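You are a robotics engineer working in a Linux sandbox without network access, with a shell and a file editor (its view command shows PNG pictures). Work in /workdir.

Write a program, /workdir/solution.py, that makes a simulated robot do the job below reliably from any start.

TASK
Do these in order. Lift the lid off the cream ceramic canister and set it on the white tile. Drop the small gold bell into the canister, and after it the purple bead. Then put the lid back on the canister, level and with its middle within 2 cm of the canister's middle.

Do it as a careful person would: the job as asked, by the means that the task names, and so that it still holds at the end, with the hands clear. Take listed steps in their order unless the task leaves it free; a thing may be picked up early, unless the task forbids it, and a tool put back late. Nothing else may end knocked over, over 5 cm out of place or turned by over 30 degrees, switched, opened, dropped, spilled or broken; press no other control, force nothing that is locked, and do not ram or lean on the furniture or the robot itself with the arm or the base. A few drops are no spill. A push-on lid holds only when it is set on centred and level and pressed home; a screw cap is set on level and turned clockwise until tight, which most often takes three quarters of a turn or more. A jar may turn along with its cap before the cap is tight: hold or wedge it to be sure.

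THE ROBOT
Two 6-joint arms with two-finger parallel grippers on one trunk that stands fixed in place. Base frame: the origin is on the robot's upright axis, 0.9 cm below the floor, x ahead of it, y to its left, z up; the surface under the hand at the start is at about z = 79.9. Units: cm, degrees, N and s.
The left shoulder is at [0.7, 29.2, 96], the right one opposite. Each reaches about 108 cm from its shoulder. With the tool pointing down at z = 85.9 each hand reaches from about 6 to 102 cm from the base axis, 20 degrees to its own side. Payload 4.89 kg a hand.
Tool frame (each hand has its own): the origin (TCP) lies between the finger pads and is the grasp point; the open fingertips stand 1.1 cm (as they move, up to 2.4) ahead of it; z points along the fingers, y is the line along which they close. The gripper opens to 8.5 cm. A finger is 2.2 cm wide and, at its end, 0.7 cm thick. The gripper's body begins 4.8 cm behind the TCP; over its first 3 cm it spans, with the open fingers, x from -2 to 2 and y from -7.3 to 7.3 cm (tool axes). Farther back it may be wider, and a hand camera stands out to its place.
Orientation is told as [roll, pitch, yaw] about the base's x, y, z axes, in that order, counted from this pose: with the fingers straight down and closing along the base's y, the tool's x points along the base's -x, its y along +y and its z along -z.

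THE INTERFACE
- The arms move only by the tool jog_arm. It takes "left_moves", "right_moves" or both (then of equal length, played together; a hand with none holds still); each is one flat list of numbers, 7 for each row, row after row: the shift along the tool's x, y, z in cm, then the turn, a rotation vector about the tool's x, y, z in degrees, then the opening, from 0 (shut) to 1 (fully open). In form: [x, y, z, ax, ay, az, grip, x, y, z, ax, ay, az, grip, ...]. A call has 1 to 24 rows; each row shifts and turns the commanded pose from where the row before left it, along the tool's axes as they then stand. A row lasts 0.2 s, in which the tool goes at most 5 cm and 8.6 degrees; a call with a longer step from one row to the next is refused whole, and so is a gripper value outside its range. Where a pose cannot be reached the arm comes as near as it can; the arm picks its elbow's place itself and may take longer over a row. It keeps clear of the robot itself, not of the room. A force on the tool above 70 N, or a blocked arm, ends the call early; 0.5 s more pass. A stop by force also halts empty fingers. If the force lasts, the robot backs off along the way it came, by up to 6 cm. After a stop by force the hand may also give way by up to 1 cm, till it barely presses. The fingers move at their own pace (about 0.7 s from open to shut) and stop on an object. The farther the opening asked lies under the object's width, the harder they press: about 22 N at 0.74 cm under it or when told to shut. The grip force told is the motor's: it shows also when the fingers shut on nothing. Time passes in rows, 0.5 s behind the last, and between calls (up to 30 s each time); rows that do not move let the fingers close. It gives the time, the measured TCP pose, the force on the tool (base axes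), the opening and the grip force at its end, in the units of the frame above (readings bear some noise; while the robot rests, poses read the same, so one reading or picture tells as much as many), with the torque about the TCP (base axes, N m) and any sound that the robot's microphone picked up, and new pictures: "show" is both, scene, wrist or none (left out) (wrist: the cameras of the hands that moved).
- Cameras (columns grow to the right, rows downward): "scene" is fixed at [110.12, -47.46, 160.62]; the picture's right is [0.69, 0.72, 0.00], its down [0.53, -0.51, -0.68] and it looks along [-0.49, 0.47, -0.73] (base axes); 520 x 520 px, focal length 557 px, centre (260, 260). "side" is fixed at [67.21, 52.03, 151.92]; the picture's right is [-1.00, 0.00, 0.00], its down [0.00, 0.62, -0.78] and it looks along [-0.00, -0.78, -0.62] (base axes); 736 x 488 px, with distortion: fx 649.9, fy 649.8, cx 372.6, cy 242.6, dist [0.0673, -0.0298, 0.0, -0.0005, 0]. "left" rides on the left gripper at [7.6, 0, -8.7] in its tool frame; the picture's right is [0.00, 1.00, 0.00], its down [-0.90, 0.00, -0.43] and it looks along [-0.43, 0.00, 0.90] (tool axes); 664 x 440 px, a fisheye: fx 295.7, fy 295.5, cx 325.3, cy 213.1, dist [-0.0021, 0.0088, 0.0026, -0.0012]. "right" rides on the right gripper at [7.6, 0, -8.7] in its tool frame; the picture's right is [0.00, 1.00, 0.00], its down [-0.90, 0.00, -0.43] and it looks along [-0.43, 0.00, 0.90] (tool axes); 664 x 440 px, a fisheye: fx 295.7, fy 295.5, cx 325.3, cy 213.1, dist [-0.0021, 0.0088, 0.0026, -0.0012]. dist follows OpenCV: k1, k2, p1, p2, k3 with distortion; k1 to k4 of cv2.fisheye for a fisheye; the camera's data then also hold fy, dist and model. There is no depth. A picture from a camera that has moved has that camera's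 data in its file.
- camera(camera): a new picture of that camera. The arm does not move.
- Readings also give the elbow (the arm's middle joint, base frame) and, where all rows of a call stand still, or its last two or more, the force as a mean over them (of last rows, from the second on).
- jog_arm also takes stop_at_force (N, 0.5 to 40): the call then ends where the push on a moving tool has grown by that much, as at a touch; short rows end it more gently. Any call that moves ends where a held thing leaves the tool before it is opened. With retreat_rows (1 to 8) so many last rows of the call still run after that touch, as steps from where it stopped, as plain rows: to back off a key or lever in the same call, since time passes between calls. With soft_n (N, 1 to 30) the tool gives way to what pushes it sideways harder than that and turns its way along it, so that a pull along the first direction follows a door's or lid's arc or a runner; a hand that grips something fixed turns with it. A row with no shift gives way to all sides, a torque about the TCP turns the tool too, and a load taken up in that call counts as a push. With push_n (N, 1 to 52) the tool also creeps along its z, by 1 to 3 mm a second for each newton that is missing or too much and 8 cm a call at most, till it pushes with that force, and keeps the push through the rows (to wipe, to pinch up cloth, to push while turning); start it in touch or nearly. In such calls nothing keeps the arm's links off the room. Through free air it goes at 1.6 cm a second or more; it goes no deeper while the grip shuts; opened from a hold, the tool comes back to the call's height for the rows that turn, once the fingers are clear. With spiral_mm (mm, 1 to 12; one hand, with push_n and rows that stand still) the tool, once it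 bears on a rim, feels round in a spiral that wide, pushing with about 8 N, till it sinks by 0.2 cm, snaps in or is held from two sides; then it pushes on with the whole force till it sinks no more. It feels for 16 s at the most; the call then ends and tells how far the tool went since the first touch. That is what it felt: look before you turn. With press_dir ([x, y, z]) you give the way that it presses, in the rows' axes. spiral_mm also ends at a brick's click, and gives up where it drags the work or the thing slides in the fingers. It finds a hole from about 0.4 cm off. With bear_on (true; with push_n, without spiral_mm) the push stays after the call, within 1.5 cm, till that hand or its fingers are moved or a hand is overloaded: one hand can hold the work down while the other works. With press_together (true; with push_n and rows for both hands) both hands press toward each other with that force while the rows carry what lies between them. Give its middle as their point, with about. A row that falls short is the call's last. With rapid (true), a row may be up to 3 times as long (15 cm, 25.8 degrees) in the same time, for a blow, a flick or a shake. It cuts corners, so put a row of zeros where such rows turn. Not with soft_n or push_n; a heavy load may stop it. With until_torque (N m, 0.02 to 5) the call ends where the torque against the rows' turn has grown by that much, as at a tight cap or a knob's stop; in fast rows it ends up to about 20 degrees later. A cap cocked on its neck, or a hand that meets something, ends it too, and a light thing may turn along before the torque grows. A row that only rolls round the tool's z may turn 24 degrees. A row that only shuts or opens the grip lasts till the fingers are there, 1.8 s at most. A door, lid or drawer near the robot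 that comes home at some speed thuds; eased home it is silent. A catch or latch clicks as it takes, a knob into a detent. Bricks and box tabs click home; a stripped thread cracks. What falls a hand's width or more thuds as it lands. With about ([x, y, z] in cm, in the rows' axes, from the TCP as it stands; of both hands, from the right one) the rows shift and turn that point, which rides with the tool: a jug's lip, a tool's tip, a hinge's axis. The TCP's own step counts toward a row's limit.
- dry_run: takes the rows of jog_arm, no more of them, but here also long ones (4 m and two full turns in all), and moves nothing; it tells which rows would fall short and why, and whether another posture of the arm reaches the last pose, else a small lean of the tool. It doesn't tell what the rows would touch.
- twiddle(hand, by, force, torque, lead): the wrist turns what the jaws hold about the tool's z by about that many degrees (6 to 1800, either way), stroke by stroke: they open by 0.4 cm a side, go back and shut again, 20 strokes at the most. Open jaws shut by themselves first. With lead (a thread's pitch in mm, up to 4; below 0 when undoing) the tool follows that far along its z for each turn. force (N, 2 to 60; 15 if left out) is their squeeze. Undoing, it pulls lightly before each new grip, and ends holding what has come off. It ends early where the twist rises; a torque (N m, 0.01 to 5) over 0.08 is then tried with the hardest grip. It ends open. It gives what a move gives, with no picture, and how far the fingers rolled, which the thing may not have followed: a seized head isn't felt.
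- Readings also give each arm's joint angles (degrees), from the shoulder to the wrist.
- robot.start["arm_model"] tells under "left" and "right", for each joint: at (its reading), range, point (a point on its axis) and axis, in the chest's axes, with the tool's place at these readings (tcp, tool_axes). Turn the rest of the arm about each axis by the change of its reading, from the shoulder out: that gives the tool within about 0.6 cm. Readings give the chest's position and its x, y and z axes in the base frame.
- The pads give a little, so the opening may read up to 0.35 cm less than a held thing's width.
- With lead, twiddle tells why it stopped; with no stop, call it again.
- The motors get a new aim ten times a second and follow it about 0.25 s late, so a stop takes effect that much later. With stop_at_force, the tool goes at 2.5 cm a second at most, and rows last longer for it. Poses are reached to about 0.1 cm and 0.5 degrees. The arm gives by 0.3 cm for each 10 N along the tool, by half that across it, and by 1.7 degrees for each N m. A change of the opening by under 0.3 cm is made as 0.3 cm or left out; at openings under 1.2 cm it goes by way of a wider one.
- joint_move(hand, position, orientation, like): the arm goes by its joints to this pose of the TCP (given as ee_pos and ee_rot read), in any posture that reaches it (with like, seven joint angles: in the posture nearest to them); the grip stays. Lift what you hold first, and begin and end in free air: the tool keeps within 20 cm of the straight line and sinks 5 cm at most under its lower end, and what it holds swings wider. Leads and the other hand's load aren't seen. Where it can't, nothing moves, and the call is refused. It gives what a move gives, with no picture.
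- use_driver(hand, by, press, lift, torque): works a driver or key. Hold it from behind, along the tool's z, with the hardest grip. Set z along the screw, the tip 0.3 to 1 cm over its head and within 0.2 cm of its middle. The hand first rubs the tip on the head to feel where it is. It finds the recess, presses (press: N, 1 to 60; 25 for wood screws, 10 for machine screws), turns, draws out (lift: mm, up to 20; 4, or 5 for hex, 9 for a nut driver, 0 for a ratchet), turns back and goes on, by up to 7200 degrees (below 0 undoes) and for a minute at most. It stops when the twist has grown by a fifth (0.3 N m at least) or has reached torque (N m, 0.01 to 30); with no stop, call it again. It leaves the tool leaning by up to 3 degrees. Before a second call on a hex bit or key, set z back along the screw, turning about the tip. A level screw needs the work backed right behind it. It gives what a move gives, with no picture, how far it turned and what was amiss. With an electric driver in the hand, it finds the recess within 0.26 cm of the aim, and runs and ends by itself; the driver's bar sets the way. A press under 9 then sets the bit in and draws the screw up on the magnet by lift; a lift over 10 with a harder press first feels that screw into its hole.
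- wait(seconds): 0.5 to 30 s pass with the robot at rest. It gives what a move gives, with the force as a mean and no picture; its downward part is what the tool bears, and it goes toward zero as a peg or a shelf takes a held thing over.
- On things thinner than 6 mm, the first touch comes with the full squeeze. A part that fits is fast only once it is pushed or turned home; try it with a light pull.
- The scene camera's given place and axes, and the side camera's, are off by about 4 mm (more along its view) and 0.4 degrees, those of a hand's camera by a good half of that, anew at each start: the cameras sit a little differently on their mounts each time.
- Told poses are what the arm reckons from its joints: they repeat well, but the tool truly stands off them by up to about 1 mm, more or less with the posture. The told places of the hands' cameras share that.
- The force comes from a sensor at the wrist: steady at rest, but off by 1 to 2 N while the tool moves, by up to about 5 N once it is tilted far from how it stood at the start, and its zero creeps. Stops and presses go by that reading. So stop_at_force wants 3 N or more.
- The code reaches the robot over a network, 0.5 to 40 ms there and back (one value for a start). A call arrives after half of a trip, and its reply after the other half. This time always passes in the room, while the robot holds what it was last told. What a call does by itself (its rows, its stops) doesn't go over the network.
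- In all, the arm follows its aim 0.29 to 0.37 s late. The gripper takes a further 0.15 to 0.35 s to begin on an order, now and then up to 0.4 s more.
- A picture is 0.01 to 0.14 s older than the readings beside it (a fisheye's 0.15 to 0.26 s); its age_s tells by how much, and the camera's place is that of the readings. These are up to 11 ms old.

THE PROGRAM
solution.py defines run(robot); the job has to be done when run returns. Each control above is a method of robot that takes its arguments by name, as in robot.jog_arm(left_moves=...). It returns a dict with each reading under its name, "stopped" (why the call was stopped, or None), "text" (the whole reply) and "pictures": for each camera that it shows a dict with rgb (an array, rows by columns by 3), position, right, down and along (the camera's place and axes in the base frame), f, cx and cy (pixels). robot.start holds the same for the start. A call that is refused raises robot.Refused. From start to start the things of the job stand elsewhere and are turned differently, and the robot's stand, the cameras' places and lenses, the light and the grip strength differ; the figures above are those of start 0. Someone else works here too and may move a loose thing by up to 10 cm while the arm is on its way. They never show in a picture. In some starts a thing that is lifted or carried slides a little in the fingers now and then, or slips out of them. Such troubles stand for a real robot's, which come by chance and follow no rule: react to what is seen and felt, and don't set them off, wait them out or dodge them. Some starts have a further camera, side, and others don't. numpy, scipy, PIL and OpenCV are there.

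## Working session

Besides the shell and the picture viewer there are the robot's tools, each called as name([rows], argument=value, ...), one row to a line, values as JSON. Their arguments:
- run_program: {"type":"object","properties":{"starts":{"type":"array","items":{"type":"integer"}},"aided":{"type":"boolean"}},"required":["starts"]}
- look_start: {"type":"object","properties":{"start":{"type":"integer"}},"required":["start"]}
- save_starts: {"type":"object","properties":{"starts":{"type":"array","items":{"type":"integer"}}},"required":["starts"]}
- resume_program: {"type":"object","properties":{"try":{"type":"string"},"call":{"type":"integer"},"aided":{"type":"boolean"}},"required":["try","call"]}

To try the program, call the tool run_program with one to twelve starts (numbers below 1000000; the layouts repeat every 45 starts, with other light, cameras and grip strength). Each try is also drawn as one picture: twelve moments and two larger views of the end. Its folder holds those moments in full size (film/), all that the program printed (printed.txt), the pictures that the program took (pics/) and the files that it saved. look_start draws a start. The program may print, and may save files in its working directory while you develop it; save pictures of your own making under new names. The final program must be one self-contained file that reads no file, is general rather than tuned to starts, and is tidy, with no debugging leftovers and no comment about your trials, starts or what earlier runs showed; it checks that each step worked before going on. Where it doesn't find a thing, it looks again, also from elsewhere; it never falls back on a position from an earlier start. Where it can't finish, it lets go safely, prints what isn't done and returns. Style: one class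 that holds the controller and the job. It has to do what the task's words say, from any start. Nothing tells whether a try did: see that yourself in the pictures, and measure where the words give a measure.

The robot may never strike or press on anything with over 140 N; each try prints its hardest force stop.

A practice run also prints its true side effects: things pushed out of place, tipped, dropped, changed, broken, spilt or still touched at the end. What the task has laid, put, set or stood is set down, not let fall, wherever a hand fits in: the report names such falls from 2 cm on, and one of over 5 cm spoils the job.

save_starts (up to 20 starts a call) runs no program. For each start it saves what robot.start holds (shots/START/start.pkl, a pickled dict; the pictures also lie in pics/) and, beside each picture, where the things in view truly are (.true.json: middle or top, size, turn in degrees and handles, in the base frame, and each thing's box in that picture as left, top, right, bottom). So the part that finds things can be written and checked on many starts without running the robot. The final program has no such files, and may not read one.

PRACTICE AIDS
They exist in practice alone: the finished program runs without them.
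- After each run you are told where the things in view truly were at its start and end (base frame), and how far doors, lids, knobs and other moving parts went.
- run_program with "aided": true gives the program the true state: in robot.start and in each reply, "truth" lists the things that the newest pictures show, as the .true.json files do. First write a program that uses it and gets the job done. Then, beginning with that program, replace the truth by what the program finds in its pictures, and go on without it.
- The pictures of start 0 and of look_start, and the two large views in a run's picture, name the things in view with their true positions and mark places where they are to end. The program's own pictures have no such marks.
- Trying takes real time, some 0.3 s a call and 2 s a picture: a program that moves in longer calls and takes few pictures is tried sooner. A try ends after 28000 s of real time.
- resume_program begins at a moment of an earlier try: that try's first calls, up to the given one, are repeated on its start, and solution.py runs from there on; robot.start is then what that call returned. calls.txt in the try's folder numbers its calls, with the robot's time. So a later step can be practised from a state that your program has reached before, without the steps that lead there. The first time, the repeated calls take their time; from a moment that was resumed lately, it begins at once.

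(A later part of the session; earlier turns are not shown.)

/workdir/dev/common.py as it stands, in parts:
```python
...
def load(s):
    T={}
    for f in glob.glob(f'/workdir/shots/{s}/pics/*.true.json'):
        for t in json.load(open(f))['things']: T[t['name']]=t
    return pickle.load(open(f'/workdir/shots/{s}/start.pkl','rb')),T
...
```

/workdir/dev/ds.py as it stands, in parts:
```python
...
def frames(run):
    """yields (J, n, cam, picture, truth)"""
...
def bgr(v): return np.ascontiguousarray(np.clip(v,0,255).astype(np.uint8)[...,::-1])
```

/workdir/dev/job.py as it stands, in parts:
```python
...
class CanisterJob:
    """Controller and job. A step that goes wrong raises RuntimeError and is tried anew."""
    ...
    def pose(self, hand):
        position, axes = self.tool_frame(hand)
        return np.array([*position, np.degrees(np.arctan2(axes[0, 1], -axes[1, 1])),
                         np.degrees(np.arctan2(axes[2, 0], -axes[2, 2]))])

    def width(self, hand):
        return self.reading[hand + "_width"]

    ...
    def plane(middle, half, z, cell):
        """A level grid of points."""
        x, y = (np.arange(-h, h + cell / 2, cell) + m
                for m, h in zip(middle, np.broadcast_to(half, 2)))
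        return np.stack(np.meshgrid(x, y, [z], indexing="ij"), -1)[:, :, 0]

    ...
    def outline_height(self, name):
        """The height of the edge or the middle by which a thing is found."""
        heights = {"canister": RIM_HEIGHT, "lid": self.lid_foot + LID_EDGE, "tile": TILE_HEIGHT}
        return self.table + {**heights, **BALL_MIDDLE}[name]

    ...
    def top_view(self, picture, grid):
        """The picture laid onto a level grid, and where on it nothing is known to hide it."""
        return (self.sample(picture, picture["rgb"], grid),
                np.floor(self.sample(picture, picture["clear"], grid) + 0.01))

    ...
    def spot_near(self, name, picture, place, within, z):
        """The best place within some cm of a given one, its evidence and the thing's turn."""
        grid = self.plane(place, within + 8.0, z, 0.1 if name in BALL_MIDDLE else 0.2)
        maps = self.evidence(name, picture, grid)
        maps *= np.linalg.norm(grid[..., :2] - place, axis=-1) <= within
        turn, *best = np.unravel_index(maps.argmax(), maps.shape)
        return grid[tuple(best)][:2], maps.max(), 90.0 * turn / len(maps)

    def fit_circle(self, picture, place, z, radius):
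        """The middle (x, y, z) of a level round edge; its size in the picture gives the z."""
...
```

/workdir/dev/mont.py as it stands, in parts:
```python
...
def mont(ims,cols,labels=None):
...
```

run_program(starts=[15,17,18,19,46,47,48,51,56,58,59,61], aided=true)

```text
start 15: the program ran to its end; ended at 276 s after 186 calls; force stops 0; side effects: none; picture: runs/006_start15/film.png
truly, at the start (base frame, cm): canister lid middle [87.1, 4.5, 90.4], turned 5.0 degrees; fern tile middle [94.0, -10.1, 79.2], turned -174.0 degrees; jingle bell middle [84.3, -5.7, 79.9], turned -153.0 degrees; canister middle [87.1, 4.5, 83.9], turned 5.0 degrees; wooden bead middle [100.7, 3.0, 79.7], turned -145.0 degrees; quilting ruler middle [61.8, -44.1, 79.1], turned 179.0 degrees; chalk stick middle [72.6, -38.1, 81.3], turned 149.0 degrees
truly, at the end (base frame, cm): canister lid middle [87.2, 4.6, 90.4], turned -5.0 degrees; fern tile middle [94.0, -10.1, 79.2], turned -174.0 degrees; jingle bell middle [87.3, 5.4, 80.0], turned -87.0 degrees; canister middle [87.3, 4.6, 83.9], turned 5.0 degrees; wooden bead middle [89.5, 6.9, 80.1], turned -90.0 degrees; quilting ruler middle [61.8, -44.1, 79.1], turned 179.0 degrees; chalk stick middle [72.6, -38.1, 81.3], turned 149.0 degrees; chalk stick middle [74.4, -39.2, 81.3], turned 149.0 degrees; chalk box middle [74.4, -39.2, 80.5], turned 149.0 degrees; chalk stick middle [76.2, -40.3, 81.3], turned 149.0 degrees
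truly, parts that move: sewing cabinet lid turns from 0 (shut) to 180 (open) degrees: -0 at the start, -0 to -0 on the way, -0 at the end
Trying to set the lid on the tile: the lid is not in the fingers.
Trying to drop the bead in: the bead has shifted.
The job is done.

start 17: the program ran to its end; ended at 164 s after 110 calls; force stops 0; side effects: none; picture: runs/006_start17/film.png
truly, at the start (base frame, cm): canister lid middle [90.7, 8.0, 91.4], turned -66.0 degrees; fern tile middle [96.3, -8.0, 80.3], turned 121.0 degrees; jingle bell middle [101.2, 15.1, 80.9], turned 172.0 degrees; canister middle [90.7, 8.0, 85.0], turned -66.0 degrees; wooden bead middle [97.9, 20.0, 80.8], turned -175.0 degrees
truly, at the end (base frame, cm): canister lid middle [90.7, 8.0, 91.4], turned -65.0 degrees; fern tile middle [96.3, -8.0, 80.3], turned 121.0 degrees; jingle bell middle [89.5, 7.3, 81.3], turned 34.0 degrees; canister middle [90.7, 8.0, 85.0], turned -66.0 degrees; wooden bead middle [91.2, 8.1, 81.2], turned -156.0 degrees; quilting ruler middle [69.9, -41.5, 80.1], turned -179.0 degrees; chalk stick middle [80.5, -35.2, 82.4], turned 151.0 degrees; chalk stick middle [82.3, -36.2, 82.4], turned 151.0 degrees
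truly, parts that move: sewing cabinet lid turns from 0 (shut) to 180 (open) degrees: -0 at the start, -0 to -0 on the way, -0 at the end
The job is done.

start 18: the program ran to its end; ended at 164 s after 120 calls; force stops 0; side effects: none; picture: runs/006_start18/film.png
truly, at the start (base frame, cm): canister lid middle [99.5, 9.1, 90.1], turned -64.0 degrees; fern tile middle [96.1, -7.7, 79.0], turned 21.0 degrees; jingle bell middle [94.1, 29.2, 79.7], turned -112.0 degrees; canister middle [99.5, 9.1, 83.7], turned -64.0 degrees; wooden bead middle [100.0, 25.1, 79.5], turned -54.0 degrees
truly, at the end (base frame, cm): canister lid middle [99.6, 9.1, 90.1], turned -64.0 degrees; fern tile middle [96.1, -7.7, 79.0], turned 21.0 degrees; canister middle [99.5, 9.1, 83.7], turned -64.0 degrees; wooden bead middle [100.2, 7.7, 79.9], turned 31.0 degrees; quilting ruler middle [70.0, -38.2, 78.8], turned -179.0 degrees; chalk stick middle [80.6, -31.9, 81.1], turned 151.0 degrees; chalk stick middle [82.4, -32.9, 81.1], turned 151.0 degrees
truly, parts that move: sewing cabinet lid turns from 0 (shut) to 180 (open) degrees: -0 at the start, -0 to -0 on the way, -0 at the end
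Trying to drop the bell in: the bell has shifted.
The job is done.

start 19: the program ran to its end; ended at 165 s after 108 calls; force stops 0; side effects: none; picture: runs/006_start19/film.png
truly, at the start (base frame, cm): canister lid middle [80.2, 29.0, 91.0], turned -150.0 degrees; fern tile middle [84.5, -13.3, 79.9], turned -158.0 degrees; jingle bell middle [64.5, 34.0, 80.6], turned 87.0 degrees; canister middle [80.2, 29.0, 84.6], turned -150.0 degrees; wooden bead middle [95.8, 13.0, 80.4], turned -107.0 degrees
truly, at the end (base frame, cm): canister lid middle [80.1, 29.0, 91.0], turned -142.0 degrees; fern tile middle [84.5, -13.3, 79.9], turned -158.0 degrees; canister middle [80.2, 29.0, 84.6], turned -150.0 degrees; wooden bead middle [78.7, 26.6, 80.8], turned 175.0 degrees; quilting ruler middle [64.5, -34.1, 79.8], turned -173.0 degrees; chalk stick middle [74.4, -26.8, 82.0], turned 157.0 degrees; chalk stick middle [76.3, -27.6, 82.0], turned 157.0 degrees; chalk box middle [76.3, -27.6, 81.2], turned 157.0 degrees; chalk stick middle [78.2, -28.4, 82.0], turned 157.0 degrees
truly, parts that move: sewing cabinet lid turns from 0 (shut) to 180 (open) degrees: -0 at the start, -0 to -0 on the way, -0 at the end; fourth walnut drawer slides from 0 (shut) to 281 (open) mm: 0 at the start, 0 to 0 on the way, 0 at the end; third walnut drawer slides from 0 (shut) to 281 (open) mm: 0 at the start, 0 to 0 on the way, 0 at the end
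The job is done.

start 46: the program ran to its end; ended at 178 s after 122 calls; force stops 0; side effects: none; picture: runs/006_start46/film.png
truly, at the start (base frame, cm): canister lid middle [94.0, -4.4, 91.2], turned 66.0 degrees; fern tile middle [94.5, -18.7, 80.1], turned 7.0 degrees; jingle bell middle [84.0, 17.2, 80.8], turned 111.0 degrees; canister middle [94.0, -4.4, 84.8], turned 66.0 degrees; wooden bead middle [93.9, 14.8, 80.6], turned -56.0 degrees
truly, at the end (base frame, cm): canister lid middle [94.1, -4.4, 91.2], turned 67.0 degrees; fern tile middle [94.5, -18.7, 80.1], turned 7.0 degrees; jingle bell middle [93.9, -7.6, 80.8], turned 87.0 degrees; canister middle [94.0, -4.4, 84.8], turned 66.0 degrees; wooden bead middle [94.8, -3.2, 81.0], turned -102.0 degrees; quilting ruler middle [61.2, -44.0, 80.0], turned 177.0 degrees; chalk stick middle [72.2, -38.5, 82.2], turned 147.0 degrees; chalk stick middle [73.9, -39.7, 82.2], turned 147.0 degrees; chalk box middle [73.9, -39.7, 81.4], turned 147.0 degrees; chalk stick middle [75.7, -40.8, 82.2], turned 147.0 degrees
truly, parts that move: sewing cabinet lid turns from 0 (shut) to 180 (open) degrees: -0 at the start, -0 to -0 on the way, -0 at the end
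Trying to drop the bell in: the bell has shifted.
The job is done.

start 47: the program ran to its end; ended at 166 s after 110 calls; force stops 0; side effects: none; picture: runs/006_start47/film.png
truly, at the start (base frame, cm): canister lid middle [86.8, 17.4, 89.5], turned 66.0 degrees; fern tile middle [86.8, -19.9, 78.3], turned 124.0 degrees; jingle bell middle [77.1, 2.8, 79.0], turned -33.0 degrees; canister middle [86.8, 17.4, 83.0], turned 66.0 degrees; wooden bead middle [94.3, 6.9, 78.8], turned -156.0 degrees
truly, at the end (base frame, cm): canister lid middle [86.8, 17.5, 89.5], turned 65.0 degrees; fern tile middle [86.8, -19.9, 78.3], turned 124.0 degrees; jingle bell middle [85.0, 19.0, 79.1], turned 42.0 degrees; canister middle [86.8, 17.4, 83.0], turned 66.0 degrees; wooden bead middle [88.9, 15.4, 79.2], turned -91.0 degrees; quilting ruler middle [57.0, -45.0, 78.2], turned 175.0 degrees; chalk stick middle [68.2, -39.9, 80.4], turned 145.0 degrees; chalk stick middle [69.9, -41.1, 80.4], turned 145.0 degrees; chalk box middle [69.9, -41.1, 79.6], turned 145.0 degrees; chalk stick middle [71.6, -42.3, 80.4], turned 145.0 degrees; pin jar middle [87.6, -46.2, 92.1], turned -115.0 degrees; ribbon spool middle [75.0, -51.6, 79.2], turned 88.0 degrees
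truly, parts that move: sewing cabinet lid turns from 0 (shut) to 180 (open) degrees: -0 at the start, -0 to -0 on the way, -0 at the end
The job is done.

start 48: the program ran to its end; ended at 159 s after 110 calls; force stops 0; side effects: none; picture: runs/006_start48/film.png
truly, at the start (base frame, cm): canister lid middle [86.8, 12.4, 90.5], turned 147.0 degrees; fern tile middle [94.2, -5.1, 79.4], turned 133.0 degrees; jingle bell middle [83.2, 20.9, 80.1], turned 2.0 degrees; canister middle [86.8, 12.4, 84.1], turned 147.0 degrees; wooden bead middle [96.8, 31.3, 79.9], turned 161.0 degrees; quilting ruler middle [65.6, -37.2, 79.3], turned -176.0 degrees; chalk stick middle [75.8, -30.5, 81.5], turned 154.0 degrees; chalk stick middle [77.7, -31.4, 81.5], turned 154.0 degrees; chalk box middle [77.7, -31.4, 80.7], turned 154.0 degrees; chalk stick middle [79.6, -32.3, 81.5], turned 154.0 degrees
truly, at the end (base frame, cm): canister lid middle [86.8, 12.4, 90.5], turned 147.0 degrees; fern tile middle [94.2, -5.1, 79.4], turned 133.0 degrees; jingle bell middle [85.4, 12.0, 80.1], turned 39.0 degrees; canister middle [86.8, 12.4, 84.1], turned 147.0 degrees; wooden bead middle [87.1, 12.7, 80.3], turned 161.0 degrees; quilting ruler middle [65.6, -37.2, 79.3], turned -176.0 degrees; chalk stick middle [75.8, -30.5, 81.5], turned 154.0 degrees; chalk stick middle [77.7, -31.4, 81.5], turned 154.0 degrees; chalk box middle [77.7, -31.4, 80.7], turned 154.0 degrees; chalk stick middle [79.6, -32.3, 81.5], turned 154.0 degrees
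truly, parts that move: sewing cabinet lid turns from 0 (shut) to 180 (open) degrees: -0 at the start, -0 to -0 on the way, -0 at the end
The job is done.

start 51: the program ran to its end; ended at 235 s after 145 calls; force stops 0; side effects: none; picture: runs/006_start51/film.png
truly, at the start (base frame, cm): canister lid middle [87.9, 18.8, 91.1], turned -180.0 degrees; fern tile middle [92.2, -18.6, 80.0], turned 6.0 degrees; jingle bell middle [97.6, 23.9, 80.7], turned 180.0 degrees; canister middle [87.9, 18.8, 84.7], turned -180.0 degrees; wooden bead middle [100.6, 10.5, 80.5], turned -97.0 degrees
truly, at the end (base frame, cm): canister lid middle [92.4, -18.5, 82.2], turned -179.0 degrees; fern tile middle [92.2, -18.6, 80.0], turned 6.0 degrees; jingle bell middle [85.4, 18.0, 80.7], turned 60.0 degrees; canister middle [87.9, 18.8, 84.7], turned -180.0 degrees; wooden bead middle [105.4, 8.6, 80.5], turned -95.0 degrees; quilting ruler middle [73.7, -39.8, 79.9], turned -173.0 degrees
truly, parts that move: sewing cabinet lid turns from 0 (shut) to 180 (open) degrees: -0 at the start, -0 to -0 on the way, -0 at the end
Trying to drop the bell in: the fingers met something beside the bell.
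Trying to drop the bell in: the fingers met something beside the bell.
Trying to drop the bead in: the bead has shifted.
Trying to drop the bead in: no hand gets at the bead.
Trying to drop the bead in: no hand gets at the bead.
Trying to drop the bead in: no hand gets at the bead.
Trying to drop the bead in: no hand gets at the bead.
Trying to drop the bead in: no hand gets at the bead.
Not done: drop the bead in; have the canister in its place; put the lid back on.

start 56: the program ran to its end; ended at 255 s after 199 calls; force stops 0; side effects: none; picture: runs/006_start56/film.png
truly, at the start (base frame, cm): canister lid middle [94.5, 13.8, 90.4], turned -45.0 degrees; fern tile middle [89.5, -20.4, 79.3], turned -94.0 degrees; jingle bell middle [101.9, 29.3, 80.0], turned 66.0 degrees; canister middle [94.5, 13.8, 84.0], turned -45.0 degrees; wooden bead middle [100.9, 5.3, 79.8], turned -66.0 degrees; chalk stick middle [78.8, -31.2, 81.4], turned 155.0 degrees; quilting ruler middle [68.6, -38.1, 79.1], turned -175.0 degrees; chalk stick middle [80.7, -32.1, 81.4], turned 155.0 degrees
truly, at the end (base frame, cm): canister lid middle [89.6, -20.7, 81.5], turned -45.0 degrees; fern tile middle [89.5, -20.4, 79.3], turned -94.0 degrees; jingle bell middle [102.1, 29.2, 80.0], turned 47.0 degrees; canister middle [94.5, 13.8, 84.0], turned -45.0 degrees; wooden bead middle [100.9, 5.3, 79.8], turned -66.0 degrees; quilting ruler middle [68.6, -38.1, 79.1], turned -175.0 degrees; chalk stick middle [78.8, -31.2, 81.4], turned 155.0 degrees; chalk stick middle [80.7, -32.1, 81.4], turned 155.0 degrees; chalk box middle [80.7, -32.1, 80.6], turned 155.0 degrees; chalk stick middle [82.6, -33.0, 81.4], turned 155.0 degrees
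truly, parts that move: sewing cabinet lid turns from 0 (shut) to 180 (open) degrees: -0 at the start, -0 to -0 on the way, -0 at the end
Trying to drop the bell in: the canister has shifted.
Trying to drop the bell in: the canister is nowhere to be seen.
Trying to drop the bell in: the canister is nowhere to be seen.
Trying to drop the bell in: the canister is nowhere to be seen.
Trying to drop the bell in: the canister is nowhere to be seen.
Trying to drop the bell in: the canister is nowhere to be seen.
Not done: drop the bell in; drop the bead in; have the canister in its place; put the lid back on.

start 58: the program ran to its end; ended at 227 s after 146 calls; force stops 0; side effects: none; picture: runs/006_start58/film.png
truly, at the start (base frame, cm): canister lid middle [87.3, 4.9, 91.1], turned -174.0 degrees; fern tile middle [86.1, -13.3, 80.0], turned 54.0 degrees; jingle bell middle [84.5, 29.8, 80.7], turned 48.0 degrees; canister middle [87.3, 4.9, 84.7], turned -174.0 degrees; wooden bead middle [93.1, 17.3, 80.5], turned -132.0 degrees; chalk stick middle [73.0, -32.8, 82.1], turned 150.0 degrees; chalk stick middle [74.8, -33.8, 82.1], turned 150.0 degrees; chalk box middle [74.8, -33.8, 81.3], turned 150.0 degrees; quilting ruler middle [62.3, -38.8, 79.9], turned -180.0 degrees; chalk stick middle [76.6, -34.9, 82.1], turned 150.0 degrees; pin jar middle [92.8, -37.3, 93.8], turned -109.0 degrees; ribbon spool middle [80.8, -43.8, 80.8], turned 94.0 degrees; pin jar middle [98.8, -37.3, 93.8], turned 11.0 degrees
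truly, at the end (base frame, cm): canister lid middle [87.2, 5.0, 91.1], turned 178.0 degrees; fern tile middle [86.1, -13.3, 80.0], turned 54.0 degrees; jingle bell middle [85.8, 4.3, 81.1], turned -150.0 degrees; canister middle [87.3, 4.9, 84.7], turned -174.0 degrees; wooden bead middle [88.8, 6.5, 80.9], turned 84.0 degrees; quilting ruler middle [62.3, -38.8, 79.9], turned -180.0 degrees; chalk stick middle [73.0, -32.8, 82.1], turned 150.0 degrees; chalk stick middle [74.8, -33.8, 82.1], turned 150.0 degrees; chalk box middle [74.8, -33.8, 81.3], turned 150.0 degrees; chalk stick middle [76.6, -34.9, 82.1], turned 150.0 degrees
truly, parts that move: sewing cabinet lid turns from 0 (shut) to 180 (open) degrees: -0 at the start, -0 to -0 on the way, -0 at the end
Trying to set the lid on the tile: the lid is not in the fingers.
Trying to drop the bell in: the bell has shifted.
The job is done.

start 59: the program ran to its end; ended at 225 s after 157 calls; force stops 0; side effects: none; picture: runs/006_start59/film.png
truly, at the start (base frame, cm): canister lid middle [89.6, 10.5, 90.5], turned -87.0 degrees; fern tile middle [87.6, -3.1, 79.4], turned -172.0 degrees; jingle bell middle [95.3, 18.5, 80.0], turned -137.0 degrees; canister middle [89.6, 10.5, 84.1], turned -87.0 degrees; wooden bead middle [102.4, 10.9, 79.9], turned -155.0 degrees
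truly, at the end (base frame, cm): canister lid middle [89.9, 10.5, 90.5], turned -95.0 degrees; fern tile middle [87.6, -3.1, 79.4], turned -172.0 degrees; canister middle [89.9, 10.3, 84.1], turned -86.0 degrees; wooden bead middle [92.0, 9.8, 80.3], turned -37.0 degrees; quilting ruler middle [68.6, -36.7, 79.2], turned -177.0 degrees; chalk stick middle [79.0, -30.1, 81.5], turned 153.0 degrees; chalk stick middle [80.9, -31.0, 81.5], turned 153.0 degrees; chalk box middle [80.9, -31.0, 80.7], turned 153.0 degrees; chalk stick middle [82.7, -32.0, 81.5], turned 153.0 degrees
truly, parts that move: sewing cabinet lid turns from 0 (shut) to 180 (open) degrees: -0 at the start, -0 to -0 on the way, -0 at the end; fourth walnut drawer slides from 0 (shut) to 281 (open) mm: 0 at the start, 0 to 0 on the way, 0 at the end
Trying to set the lid on the tile: the lid is not in the fingers.
The job is done.

start 61: the program ran to its end; ended at 195 s after 136 calls; force stops 0; side effects: none; picture: runs/006_start61/film.png
truly, at the start (base frame, cm): canister lid middle [85.6, -5.3, 91.3], turned -56.0 degrees; fern tile middle [86.5, -20.9, 80.2], turned -11.0 degrees; jingle bell middle [85.7, 8.3, 80.9], turned -144.0 degrees; canister middle [85.6, -5.2, 84.9], turned -56.0 degrees; wooden bead middle [94.3, -7.2, 80.7], turned 11.0 degrees; quilting ruler middle [61.9, -48.4, 80.1], turned -180.0 degrees; chalk stick middle [72.5, -42.3, 82.3], turned 150.0 degrees
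truly, at the end (base frame, cm): canister lid middle [85.6, -5.3, 91.3], turned -57.0 degrees; fern tile middle [86.5, -20.9, 80.2], turned -11.0 degrees; jingle bell middle [87.1, -5.3, 80.9], turned -117.0 degrees; canister middle [85.8, -5.4, 84.9], turned -57.0 degrees; wooden bead middle [83.2, -3.7, 81.1], turned 133.0 degrees; quilting ruler middle [61.9, -48.4, 80.1], turned -180.0 degrees; chalk stick middle [72.5, -42.3, 82.3], turned 150.0 degrees; chalk stick middle [74.3, -43.4, 82.3], turned 150.0 degrees; chalk box middle [74.3, -43.4, 81.5], turned 150.0 degrees; chalk stick middle [76.2, -44.4, 82.3], turned 150.0 degrees
truly, parts that move: sewing cabinet lid turns from 0 (shut) to 180 (open) degrees: -0 at the start, -0 to -0 on the way, -0 at the end; fourth walnut drawer slides from 0 (shut) to 281 (open) mm: 0 at the start, 0 to 0 on the way, 0 at the end
The job is done.
```

```bash
cd /workdir; f(){ cut -c1-150 runs/$1/log.txt | grep -v "cam \|fit_circle"; }; f 006_start51 | grep -B9 -m2 "!! drop_ball"; echo ...; f 006_start51 | grep -B8 -m1 "bead has shifted"; echo =====; f 006_start56 | grep -B8 -A30 -m1 "!! drop_ball"; grep -h -A1 "spot_near \['canister" runs/006*/log.txt | grep spot_near | sed 's/.*]), (\([0-9.]*\)).*/\1/' | sort -n | head -30 | cut -c1-4 | tr '\n' ' '
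```

```text
* see ['canister'] 0.35010337013975995 at [88.1  18.69] ERR [ 0.2  -0.11]
* see_trinkets [] None [[97.6, 23.6], [100.8, 11.0], [86.0, 35.2]]
* plan_pick ['bell'] ('left', 3.9, ([ 97.61,  24.32,  82.42, -76.24,  30.  ]), ([ 97.61,  24.32,  94.64, -76.24,  30.  ])) 
    37 . 68.1 l [97.58, 24.32, 94.78] [0.0, 30.2, 103.7] F [0.5, 0.4, -0.6] w 3.97 
    38 . 72.5 l [97.59, 24.34, 85.44] [0.0, 30.2, 103.7] F [1.0, 0.1, -0.3] w 3.97 
* spot_near ['bell'] (([97.65, 23.85]), (0.92561525), (0.0)) 
* see ['bell'] 0.14142135623730648 at [97.65 23.85] ERR [ 0.05 -0.05]
    40 . 74.7 l [97.62, 24.42, 83.09] [0.0, 29.7, 103.7] F [0.6, 0.6, 1.4] w 3.97 stopped in row 6 (left hand): TOUCH; the commanded pose now lies on 
* touch_down ['left'] 0.93164537260283 tableERR -0.06
!! drop_ball ['bell'] the fingers met something beside the bell
--
* see_trinkets [] None [[97.5, 23.7], [100.8, 10.9], [86.2, 35.3]]
* plan_pick ['bell'] ('left', 3.9, ([ 97.61,  24.32,  82.42, -76.24,  30.  ]), ([ 97.61,  24.32,  94.64, -76.24,  30.  ])) 
    51 . 90.8 l [97.58, 24.36, 94.78] [0.1, 30.1, 103.6] F [1.1, 0.8, -0.1] w 3.92 
    52 . 95.2 l [97.61, 24.39, 85.37] [0.1, 30.1, 104.1] F [0.8, 0.4, 0.0] w 3.92 
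* spot_near ['bell'] (([97.65, 23.85]), (0.93057114), (0.0)) 
* see ['bell'] 0.14142135623730648 at [97.65 23.85] ERR [ 0.05 -0.05]
    54 . 97.1 l [97.56, 24.46, 82.96] [-0.6, 30.1, 103.2] F [0.2, 0.9, 4.4] w 3.92 
    55 . 98.7 l [97.62, 24.45, 82.85] [0.0, 30.0, 103.5] F [0.2, -0.6, -0.7] w 3.92 stopped in row 5 (left hand): TOUCH; the commanded pose now lies o
* touch_down ['left'] 0.6916453726028209 tableERR -0.06
!! drop_ball ['bell'] the fingers met something beside the bell
...
* see ['canister'] inf at [87.75 18.75] ERR [-0.15 -0.05]
* see_trinkets [] None [[102.6, 22.3], [100.7, 10.5]]
* plan_pick ['bead'] ('left', 3.9, ([100.36,  10.59,  82.43,   1.69,  22.5 ]), ([97.83, 10.51, 94.64,  1.69, 22.5 ])) 
    94 . 162.2 l [97.85, 10.48, 94.58] [0.0, 22.5, -178.6] F [-0.4, 1.4, 0.0] w 3.92 
    95 . 166.6 l [99.77, 10.6, 85.45] [0.0, 22.5, -178.1] F [-0.5, 1.2, 1.2] w 3.92 
        true wooden bead [105.4, 8.6, 80.5] yaw -95.0 tilt 0
* spot_near ['bead'] (([101.95,   8.8 ]), (8.225553e-17), (0.0)) 
* see ['bead'] inf at [100.85  10.6 ] ERR [-4.55  2.  ]
!! drop_ball ['bead'] the bead has shifted
=====
    44 . 75.2 l [94.38, 13.68, 94.27] [0.4, 22.9, 157.3] F [-0.5, 1.0, 0.9] w 1.37 
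        true jingle bell [94.6, 13.5, 92.5] yaw 54.0 tilt 6
* spot_near ['canister'] (([94.55, 13.7 ]), (0.635113), (0.0)) 
* see ['canister'] 0.29470100725682463 at [94.54 13.71] ERR [ 0.04 -0.09]
    46 . 77.0 l [94.11, 13.85, 91.51] [-0.1, 23.0, 157.0] F [-0.6, 0.1, 1.1] w 1.37 
        true jingle bell [94.4, 13.7, 89.7] yaw 54.0 tilt 6
* spot_near ['canister'] (([94.74, 13.71]), (0.5398847), (0.0)) 
* see ['canister'] inf at [94.54 13.71] ERR [ 0.04 -0.09]
!! drop_ball ['bell'] the canister has shifted
    49 . 79.6 l [94.17, 13.91, 94.2] [-0.3, 22.6, 157.0] F [-0.1, 0.9, 0.3] w 1.37 
    50 . 82.1 l [101.57, 29.64, 94.14] [0.4, 17.3, 167.5] F [-0.5, 0.1, 0.8] w 1.37 
    51 . 87.3 l [101.91, 29.26, 82.81] [-0.2, 17.5, 167.9] F [-0.5, 0.8, 1.1] w 1.37 
    52 . 89.7 l [101.96, 29.21, 81.73] [-0.2, 17.5, 167.9] F [-0.3, 0.9, 2.0] w 1.21 stopped in row 9 (left hand): TOUCH; the commanded pose now lies 
    53 . 90.9 l [101.95, 29.21, 81.72] [-0.1, 17.5, 167.9] F [-0.3, 0.7, 0.8] w 1.8 
    54 . 92.2 l [101.95, 29.2, 81.72] [-0.1, 17.5, 167.9] F [-0.4, 0.9, 0.8] w 2.59 
    55 . 94.3 l [101.62, 29.63, 94.18] [0.3, 17.5, 167.5] F [-0.4, 0.7, 0.1] w 2.59 
    56 . 97.6 l [49.98, 33.92, 112.22] [-0.1, 0.4, 172.0] F [-0.3, -0.4, 0.2] w 2.59 
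* recover [] None 
    57 . 99.2 l [49.97, 33.92, 112.23] [-0.2, -0.1, 172.0] F [-0.5, -0.4, -0.2] w 8.51 
    58 . 102.7 l [90.97, 15.66, 94.3] [-0.1, 22.4, 152.4] F [-0.9, 1.3, 1.0] w 8.51 
        true jingle bell [102.1, 29.2, 80.0] yaw 47.0 tilt 0
* spot_near ['canister'] (([95.54, 14.51]), (0.34053612), (0.0)) 
* see ['canister'] inf at [94.54 13.71] ERR [ 0.04 -0.09]
* spot ['canister'] (([94.5, 13.5]), (0.23398423)) 
    64 . 103.9 l [91.02, 15.68, 94.28] [-0.1, 22.5, 152.4] F [-0.9, 0.9, 0.8] w 8.51 
    65 . 105.3 l [91.59, 26.72, 101.18] [0.4, 25.1, 159.8] F [-1.0, 0.3, 0.7] w 8.51 
* spot ['canister'] (([94.5, 13.5]), (0.23620808)) 
    67 . 106.5 l [91.59, 26.72, 101.2] [0.3, 25.1, 159.8] F [-1.2, 0.4, 0.6] w 8.51 
    68 . 108.6 l [91.55, 0.72, 101.23] [-0.2, 25.1, 144.3] F [-0.9, 0.9, 1.0] w 8.51 
* spot ['canister'] (([94.5, 13.5]), (0.24898325)) 
    70 . 109.8 l [91.55, 0.7, 101.21] [-0.2, 25.2, 144.4] F [-0.6, 1.4, 0.8] w 8.51 
    71 . 111.2 l [96.54, 13.73, 101.21] [0.1, 24.9, 152.6] F [-0.5, 0.8, 1.0] w 8.51 
* spot ['canister'] (([94.75, 13.75]), (0.3686091)) 
    73 . 112.5 l [96.56, 13.73, 101.21] [0.0, 24.9, 152.6] F [-0.5, 0.6, 0.8] w 8.51 
    74 . 114.6 l [74.56, 23.72, 101.25] [0.2, 24.9, 155.1] F [0.0, 0.8, 0.8] w 8.51 
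* spot ['canister'] (([94.5 , 13.75]), (0.44194788)) 
* search ['canister'] 89.2238048514588 at [94.5  13.75] ERR [ 0.   -0.05]
    76 . 116.9 l [90.83, 15.69, 94.21] [0.0, 22.5, 152.2] F [-1.3, 1.0, 0.5] w 8.51 
* spot_near ['canister'] (([95.7 , 13.95]), (0.3490332), (0.0)) 
0.05 0.09 0.10 0.10 0.10 0.10 0.23 0.24 0.26 0.28 0.29 0.32 0.33 0.34 0.34 0.35 0.35 0.37 0.38 0.38 0.47 0.50 0.53 0.54 0.60 0.63 0.67 0.70 0.72 0.72 
```

```bash
cd /workdir/dev && cat > show.py <<'E'
from ds import *
import sys
ims=[];lab=[]
for a in sys.argv[1:]:
    run,ns=a.split(':');ns=[int(x) for x in ns.split(',')]
    for J,n,cam,p,T in frames('/workdir/runs/'+run):
        if n in ns: ims.append(cv2.resize(bgr(p['rgb']),(531,352)));lab.append('%s %d %s'%(run,n,cam))
        if n>max(ns): break
cv2.imwrite('m1.png',mont(ims,3,lab))
E
python3 show.py 006_start51:36,39 006_start56:47,59,60,63; grep "true thimble" ../runs/006_start51/log.txt
```

```text
        true thimble [101.0, 22.9, 80.8] yaw -173.0 tilt 0
        true thimble [102.2, 21.9, 80.8] yaw -167.0 tilt 0
```

View /workdir/dev/m1.png

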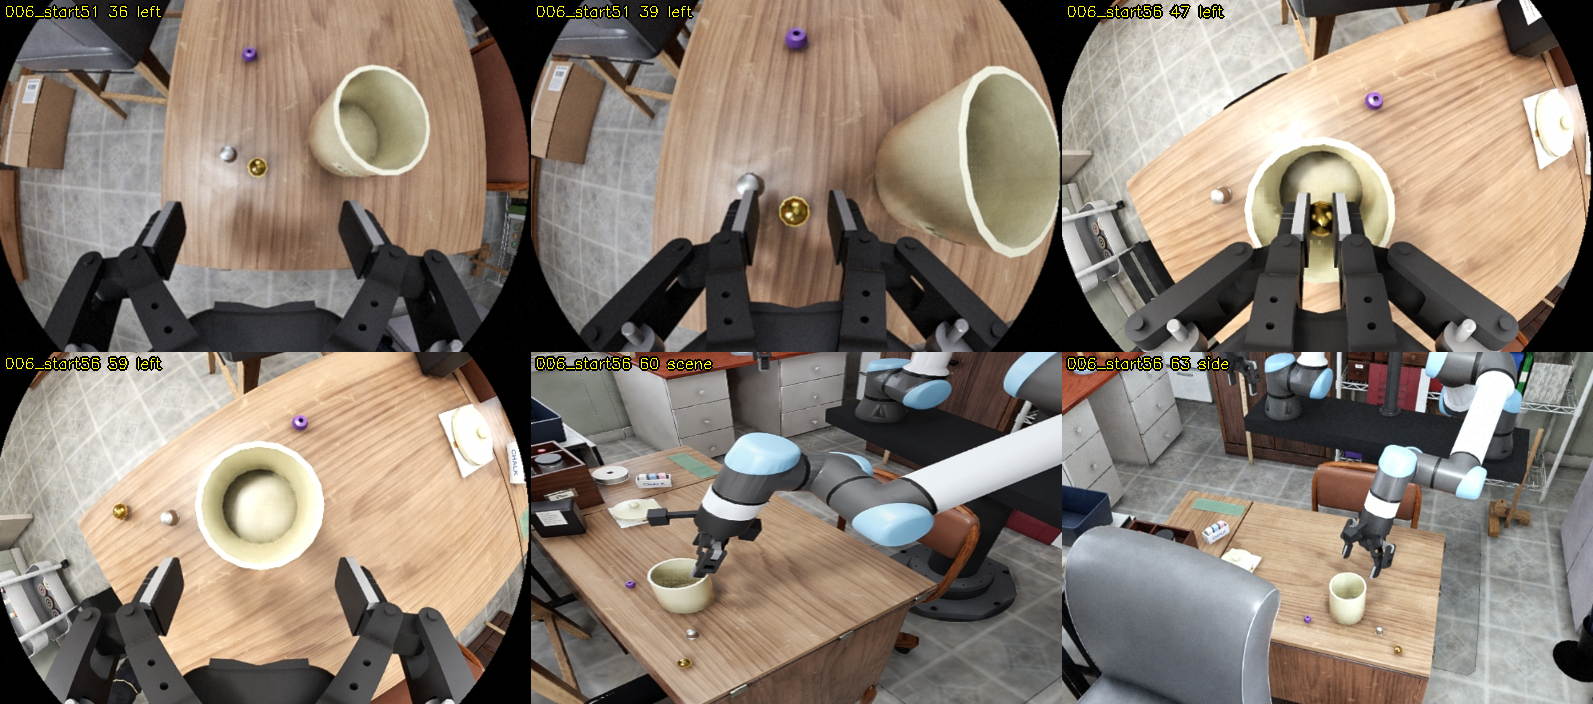

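```bash
cd /workdir/dev && cat > mkds.py <<'E'
from ds import *
import sys
D=[]
for run in sorted(glob.glob('/workdir/runs/'+sys.argv[1])):
  seen={}
  for J,n,cam,p,T in frames(run):
    if cam not in job.HANDS: continue
    P=J.pose(cam);h=P[2]-J.table;w=J.width(cam);d=lambda k:np.linalg.norm(T[k][:2]-P[:2]);lh=T['lid'][2]-J.table-1.9;held=abs(w-2.1)<.3 and d('lid')<2
    K=[]
    if held: K.append('held_'+('tile' if d('tile')<3 else 'can' if d('canister')<3 else 'air'))
    if not held and d('lid')<4 and w>8: K.append('lid_can' if lh>8 else 'lid_tile_hi' if h>15 else 'lid_tile_lo')
    if d('tile')<3 and d('lid')>9: K.append('tile')
    if d('canister')<9 and np.linalg.norm(T['lid'][:2]-T['canister'][:2])>6 and h>11: K.append('can_'+('lid' if held else 'open' if w>8 else 'ball' if h>14 else 'deep'))
    for b in('bell','bead'):
        if d(b)<6 and T[b][2]-J.table<1.2 and np.linalg.norm(T[b][:2]-T['canister'][:2])>5: K.append(b+('_hi' if h>10 else '_lo'))
    for k in K:
        if k not in seen:
            seen[k]=1;D.append(dict(k=k,run=run.split('/')[-1].replace('start',''),n=n,T=T,table=J.table,pose=P,p=dict(p,rgb=p['rgb'].astype(np.uint8),clear=p['clear'].astype(np.uint8))))
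pickle.dump(D,open('ds.pkl','wb'));print(len(D))
E
python3 mkds.py '00[456]*'
cat > t9.py <<'E'
from ds import *
import sys,collections
D=pickle.load(open('ds.pkl','rb'));J=job.CanisterJob(types.SimpleNamespace(start=load(0)[0]))
def level(p): 
    v=p['rgb'].astype(float);m=(p['clear']>0)&(v[...,0]>1.2*v[...,2])&(v[...,0]>1.1*v[...,1]);return np.median(v[m],0)
def expose(p,g):
    gain=1 if g is None else g/level(p)[1]
    return dict(p,rgb=np.clip(p['rgb']*gain,0,255).astype(np.float32),clear=p['clear'].astype(np.float32))
if __name__=='__main__':
  L=np.array([level(e['p']) for e in D]);print('wood',np.percentile(L,[0,5,50,95,100],axis=0).round().tolist())
  for g in(None,120,190,210):
    R=collections.defaultdict(list)
    for e in D:
        k=e['k'];T=e['T'];J.table=e['table'];p=expose(e['p'],g);name={'he':'lid','li':'lid','ti':'tile','ca':'canister'}.get(k[:2],k[:4])
        if len(sys.argv)>1 and name not in sys.argv[1:]: continue
        J.lid_foot=T['lid'][2]-J.table-1.9;z=J.outline_height(name);c=T[name][:2]
        pl,ev,_=J.spot_near(name,p,c,1.5 if k[:2]=='he' else 3 if k in('can_deep','lid_tile_lo') else 12,z);dz=0
        if name in('lid','canister'): q=J.fit_circle(p,pl,z,4.65 if name=='lid' else 4.6);pl=q[:2];dz=q[2]-z
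        R[k].append((ev,np.linalg.norm(pl-c),dz))
    print('level',g)
    for k in sorted(R): a=np.array(R[k]);print('  %-12s %2d ev min %.2f 10%% %.2f med %.2f | err max %.2f 90%% %.2f | dz %.2f..%.2f'%(k,len(a),*np.percentile(a[:,0],[0,10,50]),*np.percentile(a[:,1],[100,90]),a[:,2].min(),a[:,2].max()))
E
time python3 t9.py
```

```text
354
wood [[49.0, 30.0, 25.0], [141.0, 111.0, 87.0], [176.0, 143.0, 114.0], [213.0, 176.0, 142.0], [231.0, 195.0, 160.0]]
level None
  bead_hi      23 ev min 0.80 10% 0.80 med 0.84 | err max 0.50 90% 0.35 | dz 0.00..0.00
  bead_lo      24 ev min 0.03 10% 0.80 med 0.88 | err max 0.67 90% 0.22 | dz 0.00..0.00
  bell_hi      26 ev min 0.80 10% 0.86 med 0.90 | err max 0.58 90% 0.39 | dz 0.00..0.00
  bell_lo      26 ev min 0.82 10% 0.86 med 0.92 | err max 0.22 90% 0.20 | dz 0.00..0.00
  can_ball     25 ev min 0.60 10% 0.72 med 0.79 | err max 0.27 90% 0.22 | dz -0.30..-0.04
  can_deep     12 ev min 0.54 10% 0.72 med 0.76 | err max 0.15 90% 0.14 | dz -0.33..-0.09
  can_lid      22 ev min 0.63 10% 0.65 med 0.69 | err max 0.29 90% 0.23 | dz -0.28..0.15
  can_open     26 ev min 0.36 10% 0.82 med 0.95 | err max 3.33 90% 0.31 | dz -0.36..-0.00
  held_air     22 ev min 0.65 10% 0.71 med 0.78 | err max 0.23 90% 0.20 | dz -0.18..0.02
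  held_can     22 ev min 0.73 10% 0.76 med 0.84 | err max 0.20 90% 0.18 | dz -0.18..0.04
  held_tile    26 ev min 0.62 10% 0.71 med 0.76 | err max 0.24 90% 0.21 | dz -0.22..0.10
  lid_can      26 ev min 0.76 10% 0.95 med 0.97 | err max 0.34 90% 0.32 | dz -0.25..0.25
  lid_tile_hi  26 ev min 0.67 10% 0.77 med 0.85 | err max 0.38 90% 0.29 | dz -0.03..1.41
  lid_tile_lo  22 ev min 0.75 10% 0.81 med 0.84 | err max 0.22 90% 0.21 | dz -0.09..0.25
  tile         26 ev min 0.90 10% 0.92 med 0.95 | err max 0.45 90% 0.45 | dz 0.00..0.00
level 120
  bead_hi      23 ev min 0.78 10% 0.79 med 0.83 | err max 0.50 90% 0.39 | dz 0.00..0.00
  bead_lo      24 ev min 0.03 10% 0.79 med 0.88 | err max 0.50 90% 0.22 | dz 0.00..0.00
  bell_hi      26 ev min 0.79 10% 0.85 med 0.89 | err max 0.58 90% 0.41 | dz 0.00..0.00
  bell_lo      26 ev min 0.82 10% 0.86 med 0.91 | err max 0.22 90% 0.20 | dz 0.00..0.00
  can_ball     25 ev min 0.59 10% 0.69 med 0.77 | err max 0.27 90% 0.22 | dz -0.30..-0.04
  can_deep     12 ev min 0.52 10% 0.70 med 0.75 | err max 0.15 90% 0.14 | dz -0.33..-0.09
  can_lid      22 ev min 0.62 10% 0.64 med 0.69 | err max 0.29 90% 0.23 | dz -0.28..0.15
  can_open     26 ev min 0.33 10% 0.79 med 0.94 | err max 3.33 90% 0.22 | dz -0.36..-0.01
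  held_air     22 ev min 0.65 10% 0.71 med 0.77 | err max 0.23 90% 0.20 | dz -0.18..0.02
  held_can     22 ev min 0.74 10% 0.76 med 0.83 | err max 0.20 90% 0.18 | dz -0.18..0.04
  held_tile    26 ev min 0.32 10% 0.70 med 0.75 | err max 1.53 90% 0.23 | dz -0.22..0.66
  lid_can      26 ev min 0.72 10% 0.93 med 0.96 | err max 0.34 90% 0.32 | dz -0.25..0.25
  lid_tile_hi  26 ev min 0.46 10% 0.65 med 0.82 | err max 10.75 90% 0.38 | dz 0.00..1.18
  lid_tile_lo  22 ev min 0.31 10% 0.76 med 0.82 | err max 0.90 90% 0.22 | dz -0.09..0.45
  tile         26 ev min 0.52 10% 0.89 med 0.94 | err max 11.86 90% 0.45 | dz 0.00..0.00
level 190
  bead_hi      23 ev min 0.78 10% 0.80 med 0.84 | err max 0.50 90% 0.35 | dz 0.00..0.00
  bead_lo      24 ev min 0.03 10% 0.80 med 0.87 | err max 0.67 90% 0.22 | dz 0.00..0.00
  bell_hi      26 ev min 0.81 10% 0.86 med 0.91 | err max 0.58 90% 0.39 | dz 0.00..0.00
  bell_lo      26 ev min 0.82 10% 0.86 med 0.92 | err max 0.22 90% 0.20 | dz 0.00..0.00
  can_ball     25 ev min 0.37 10% 0.46 med 0.63 | err max 0.32 90% 0.23 | dz -0.27..0.11
  can_deep     12 ev min 0.43 10% 0.45 med 0.58 | err max 0.19 90% 0.17 | dz -0.28..-0.02
  can_lid      22 ev min 0.37 10% 0.39 med 0.52 | err max 10.33 90% 0.21 | dz -0.27..0.53
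  can_open     26 ev min 0.36 10% 0.42 med 0.50 | err max 3.89 90% 1.38 | dz -1.05..0.71
  held_air     22 ev min 0.43 10% 0.44 med 0.57 | err max 0.28 90% 0.25 | dz -0.12..0.73
  held_can     22 ev min 0.23 10% 0.28 med 0.74 | err max 0.99 90% 0.22 | dz -0.14..0.42
  held_tile    26 ev min 0.09 10% 0.33 med 0.62 | err max 0.51 90% 0.27 | dz -0.13..0.68
  lid_can      26 ev min 0.47 10% 0.66 med 0.79 | err max 11.89 90% 0.35 | dz -0.71..0.40
  lid_tile_hi  26 ev min 0.25 10% 0.42 med 0.47 | err max 11.75 90% 11.41 | dz -1.95..1.75
  lid_tile_lo  22 ev min 0.22 10% 0.49 med 0.57 | err max 1.58 90% 0.52 | dz -0.06..0.94
  tile         26 ev min 0.51 10% 0.77 med 0.93 | err max 11.84 90% 0.45 | dz 0.00..0.00
level 210
  bead_hi      23 ev min 0.76 10% 0.78 med 0.83 | err max 0.50 90% 0.35 | dz 0.00..0.00
  bead_lo      24 ev min 0.03 10% 0.80 med 0.86 | err max 0.67 90% 0.22 | dz 0.00..0.00
  bell_hi      26 ev min 0.78 10% 0.86 med 0.89 | err max 0.58 90% 0.41 | dz 0.00..0.00
  bell_lo      26 ev min 0.81 10% 0.85 med 0.91 | err max 0.22 90% 0.20 | dz 0.00..0.00
  can_ball     25 ev min 0.33 10% 0.36 med 0.45 | err max 10.90 90% 0.38 | dz -1.01..1.39
  can_deep     12 ev min 0.34 10% 0.35 med 0.44 | err max 1.08 90% 0.21 | dz -0.26..0.55
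  can_lid      22 ev min 0.31 10% 0.31 med 0.34 | err max 11.71 90% 10.93 | dz -0.98..5.16
  can_open     26 ev min 0.34 10% 0.36 med 0.42 | err max 11.09 90% 9.28 | dz -0.30..0.97
  held_air     22 ev min 0.28 10% 0.30 med 0.44 | err max 1.29 90% 0.99 | dz -0.85..0.57
  held_can     22 ev min 0.11 10% 0.28 med 0.50 | err max 1.85 90% 0.79 | dz -0.19..0.76
  held_tile    26 ev min 0.11 10% 0.24 med 0.46 | err max 1.31 90% 0.31 | dz -0.07..1.88
  lid_can      26 ev min 0.37 10% 0.47 med 0.56 | err max 11.78 90% 5.22 | dz -0.21..0.56
  lid_tile_hi  26 ev min 0.27 10% 0.38 med 0.48 | err max 12.17 90% 11.67 | dz -2.14..1.61
  lid_tile_lo  22 ev min 0.19 10% 0.43 med 0.50 | err max 3.24 90% 0.51 | dz 0.28..1.02
  tile         26 ev min 0.48 10% 0.70 med 0.89 | err max 11.84 90% 0.45 | dz 0.00..0.00
real	0m54.692s
user	0m48.766s
sys	0m6.674s
```

```bash
cd /workdir/dev && cat > t10.py <<'E'
from t9 import *
ims=[];lab=[]
for k in('lid_tile_hi','lid_tile_lo','held_tile','held_can','can_open'):
    E=sorted([e for e in D if e['k']==k],key=lambda e:-level(e['p'])[1])
    for e,g in [(x,None) for x in E[:4]]+[(E[-1],None)]+[(x,200) for x in E[6:9]]:
        T=e['T'];J.table=e['table'];J.lid_foot=T['lid'][2]-J.table-1.9;name='canister' if k[0]=='c' else 'lid'
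        v,cl=J.top_view(expose(e['p'],g),J.plane(T[name][:2],8,J.outline_height(name),.08));ims.append(bgr(v));lab.append('%s %d'%(e['run'][2:],g or level(e['p'])[1]))
cv2.imwrite('m1.png',mont(ims,8,lab))
E
python3 t10.py
```

```text
(no output)
```

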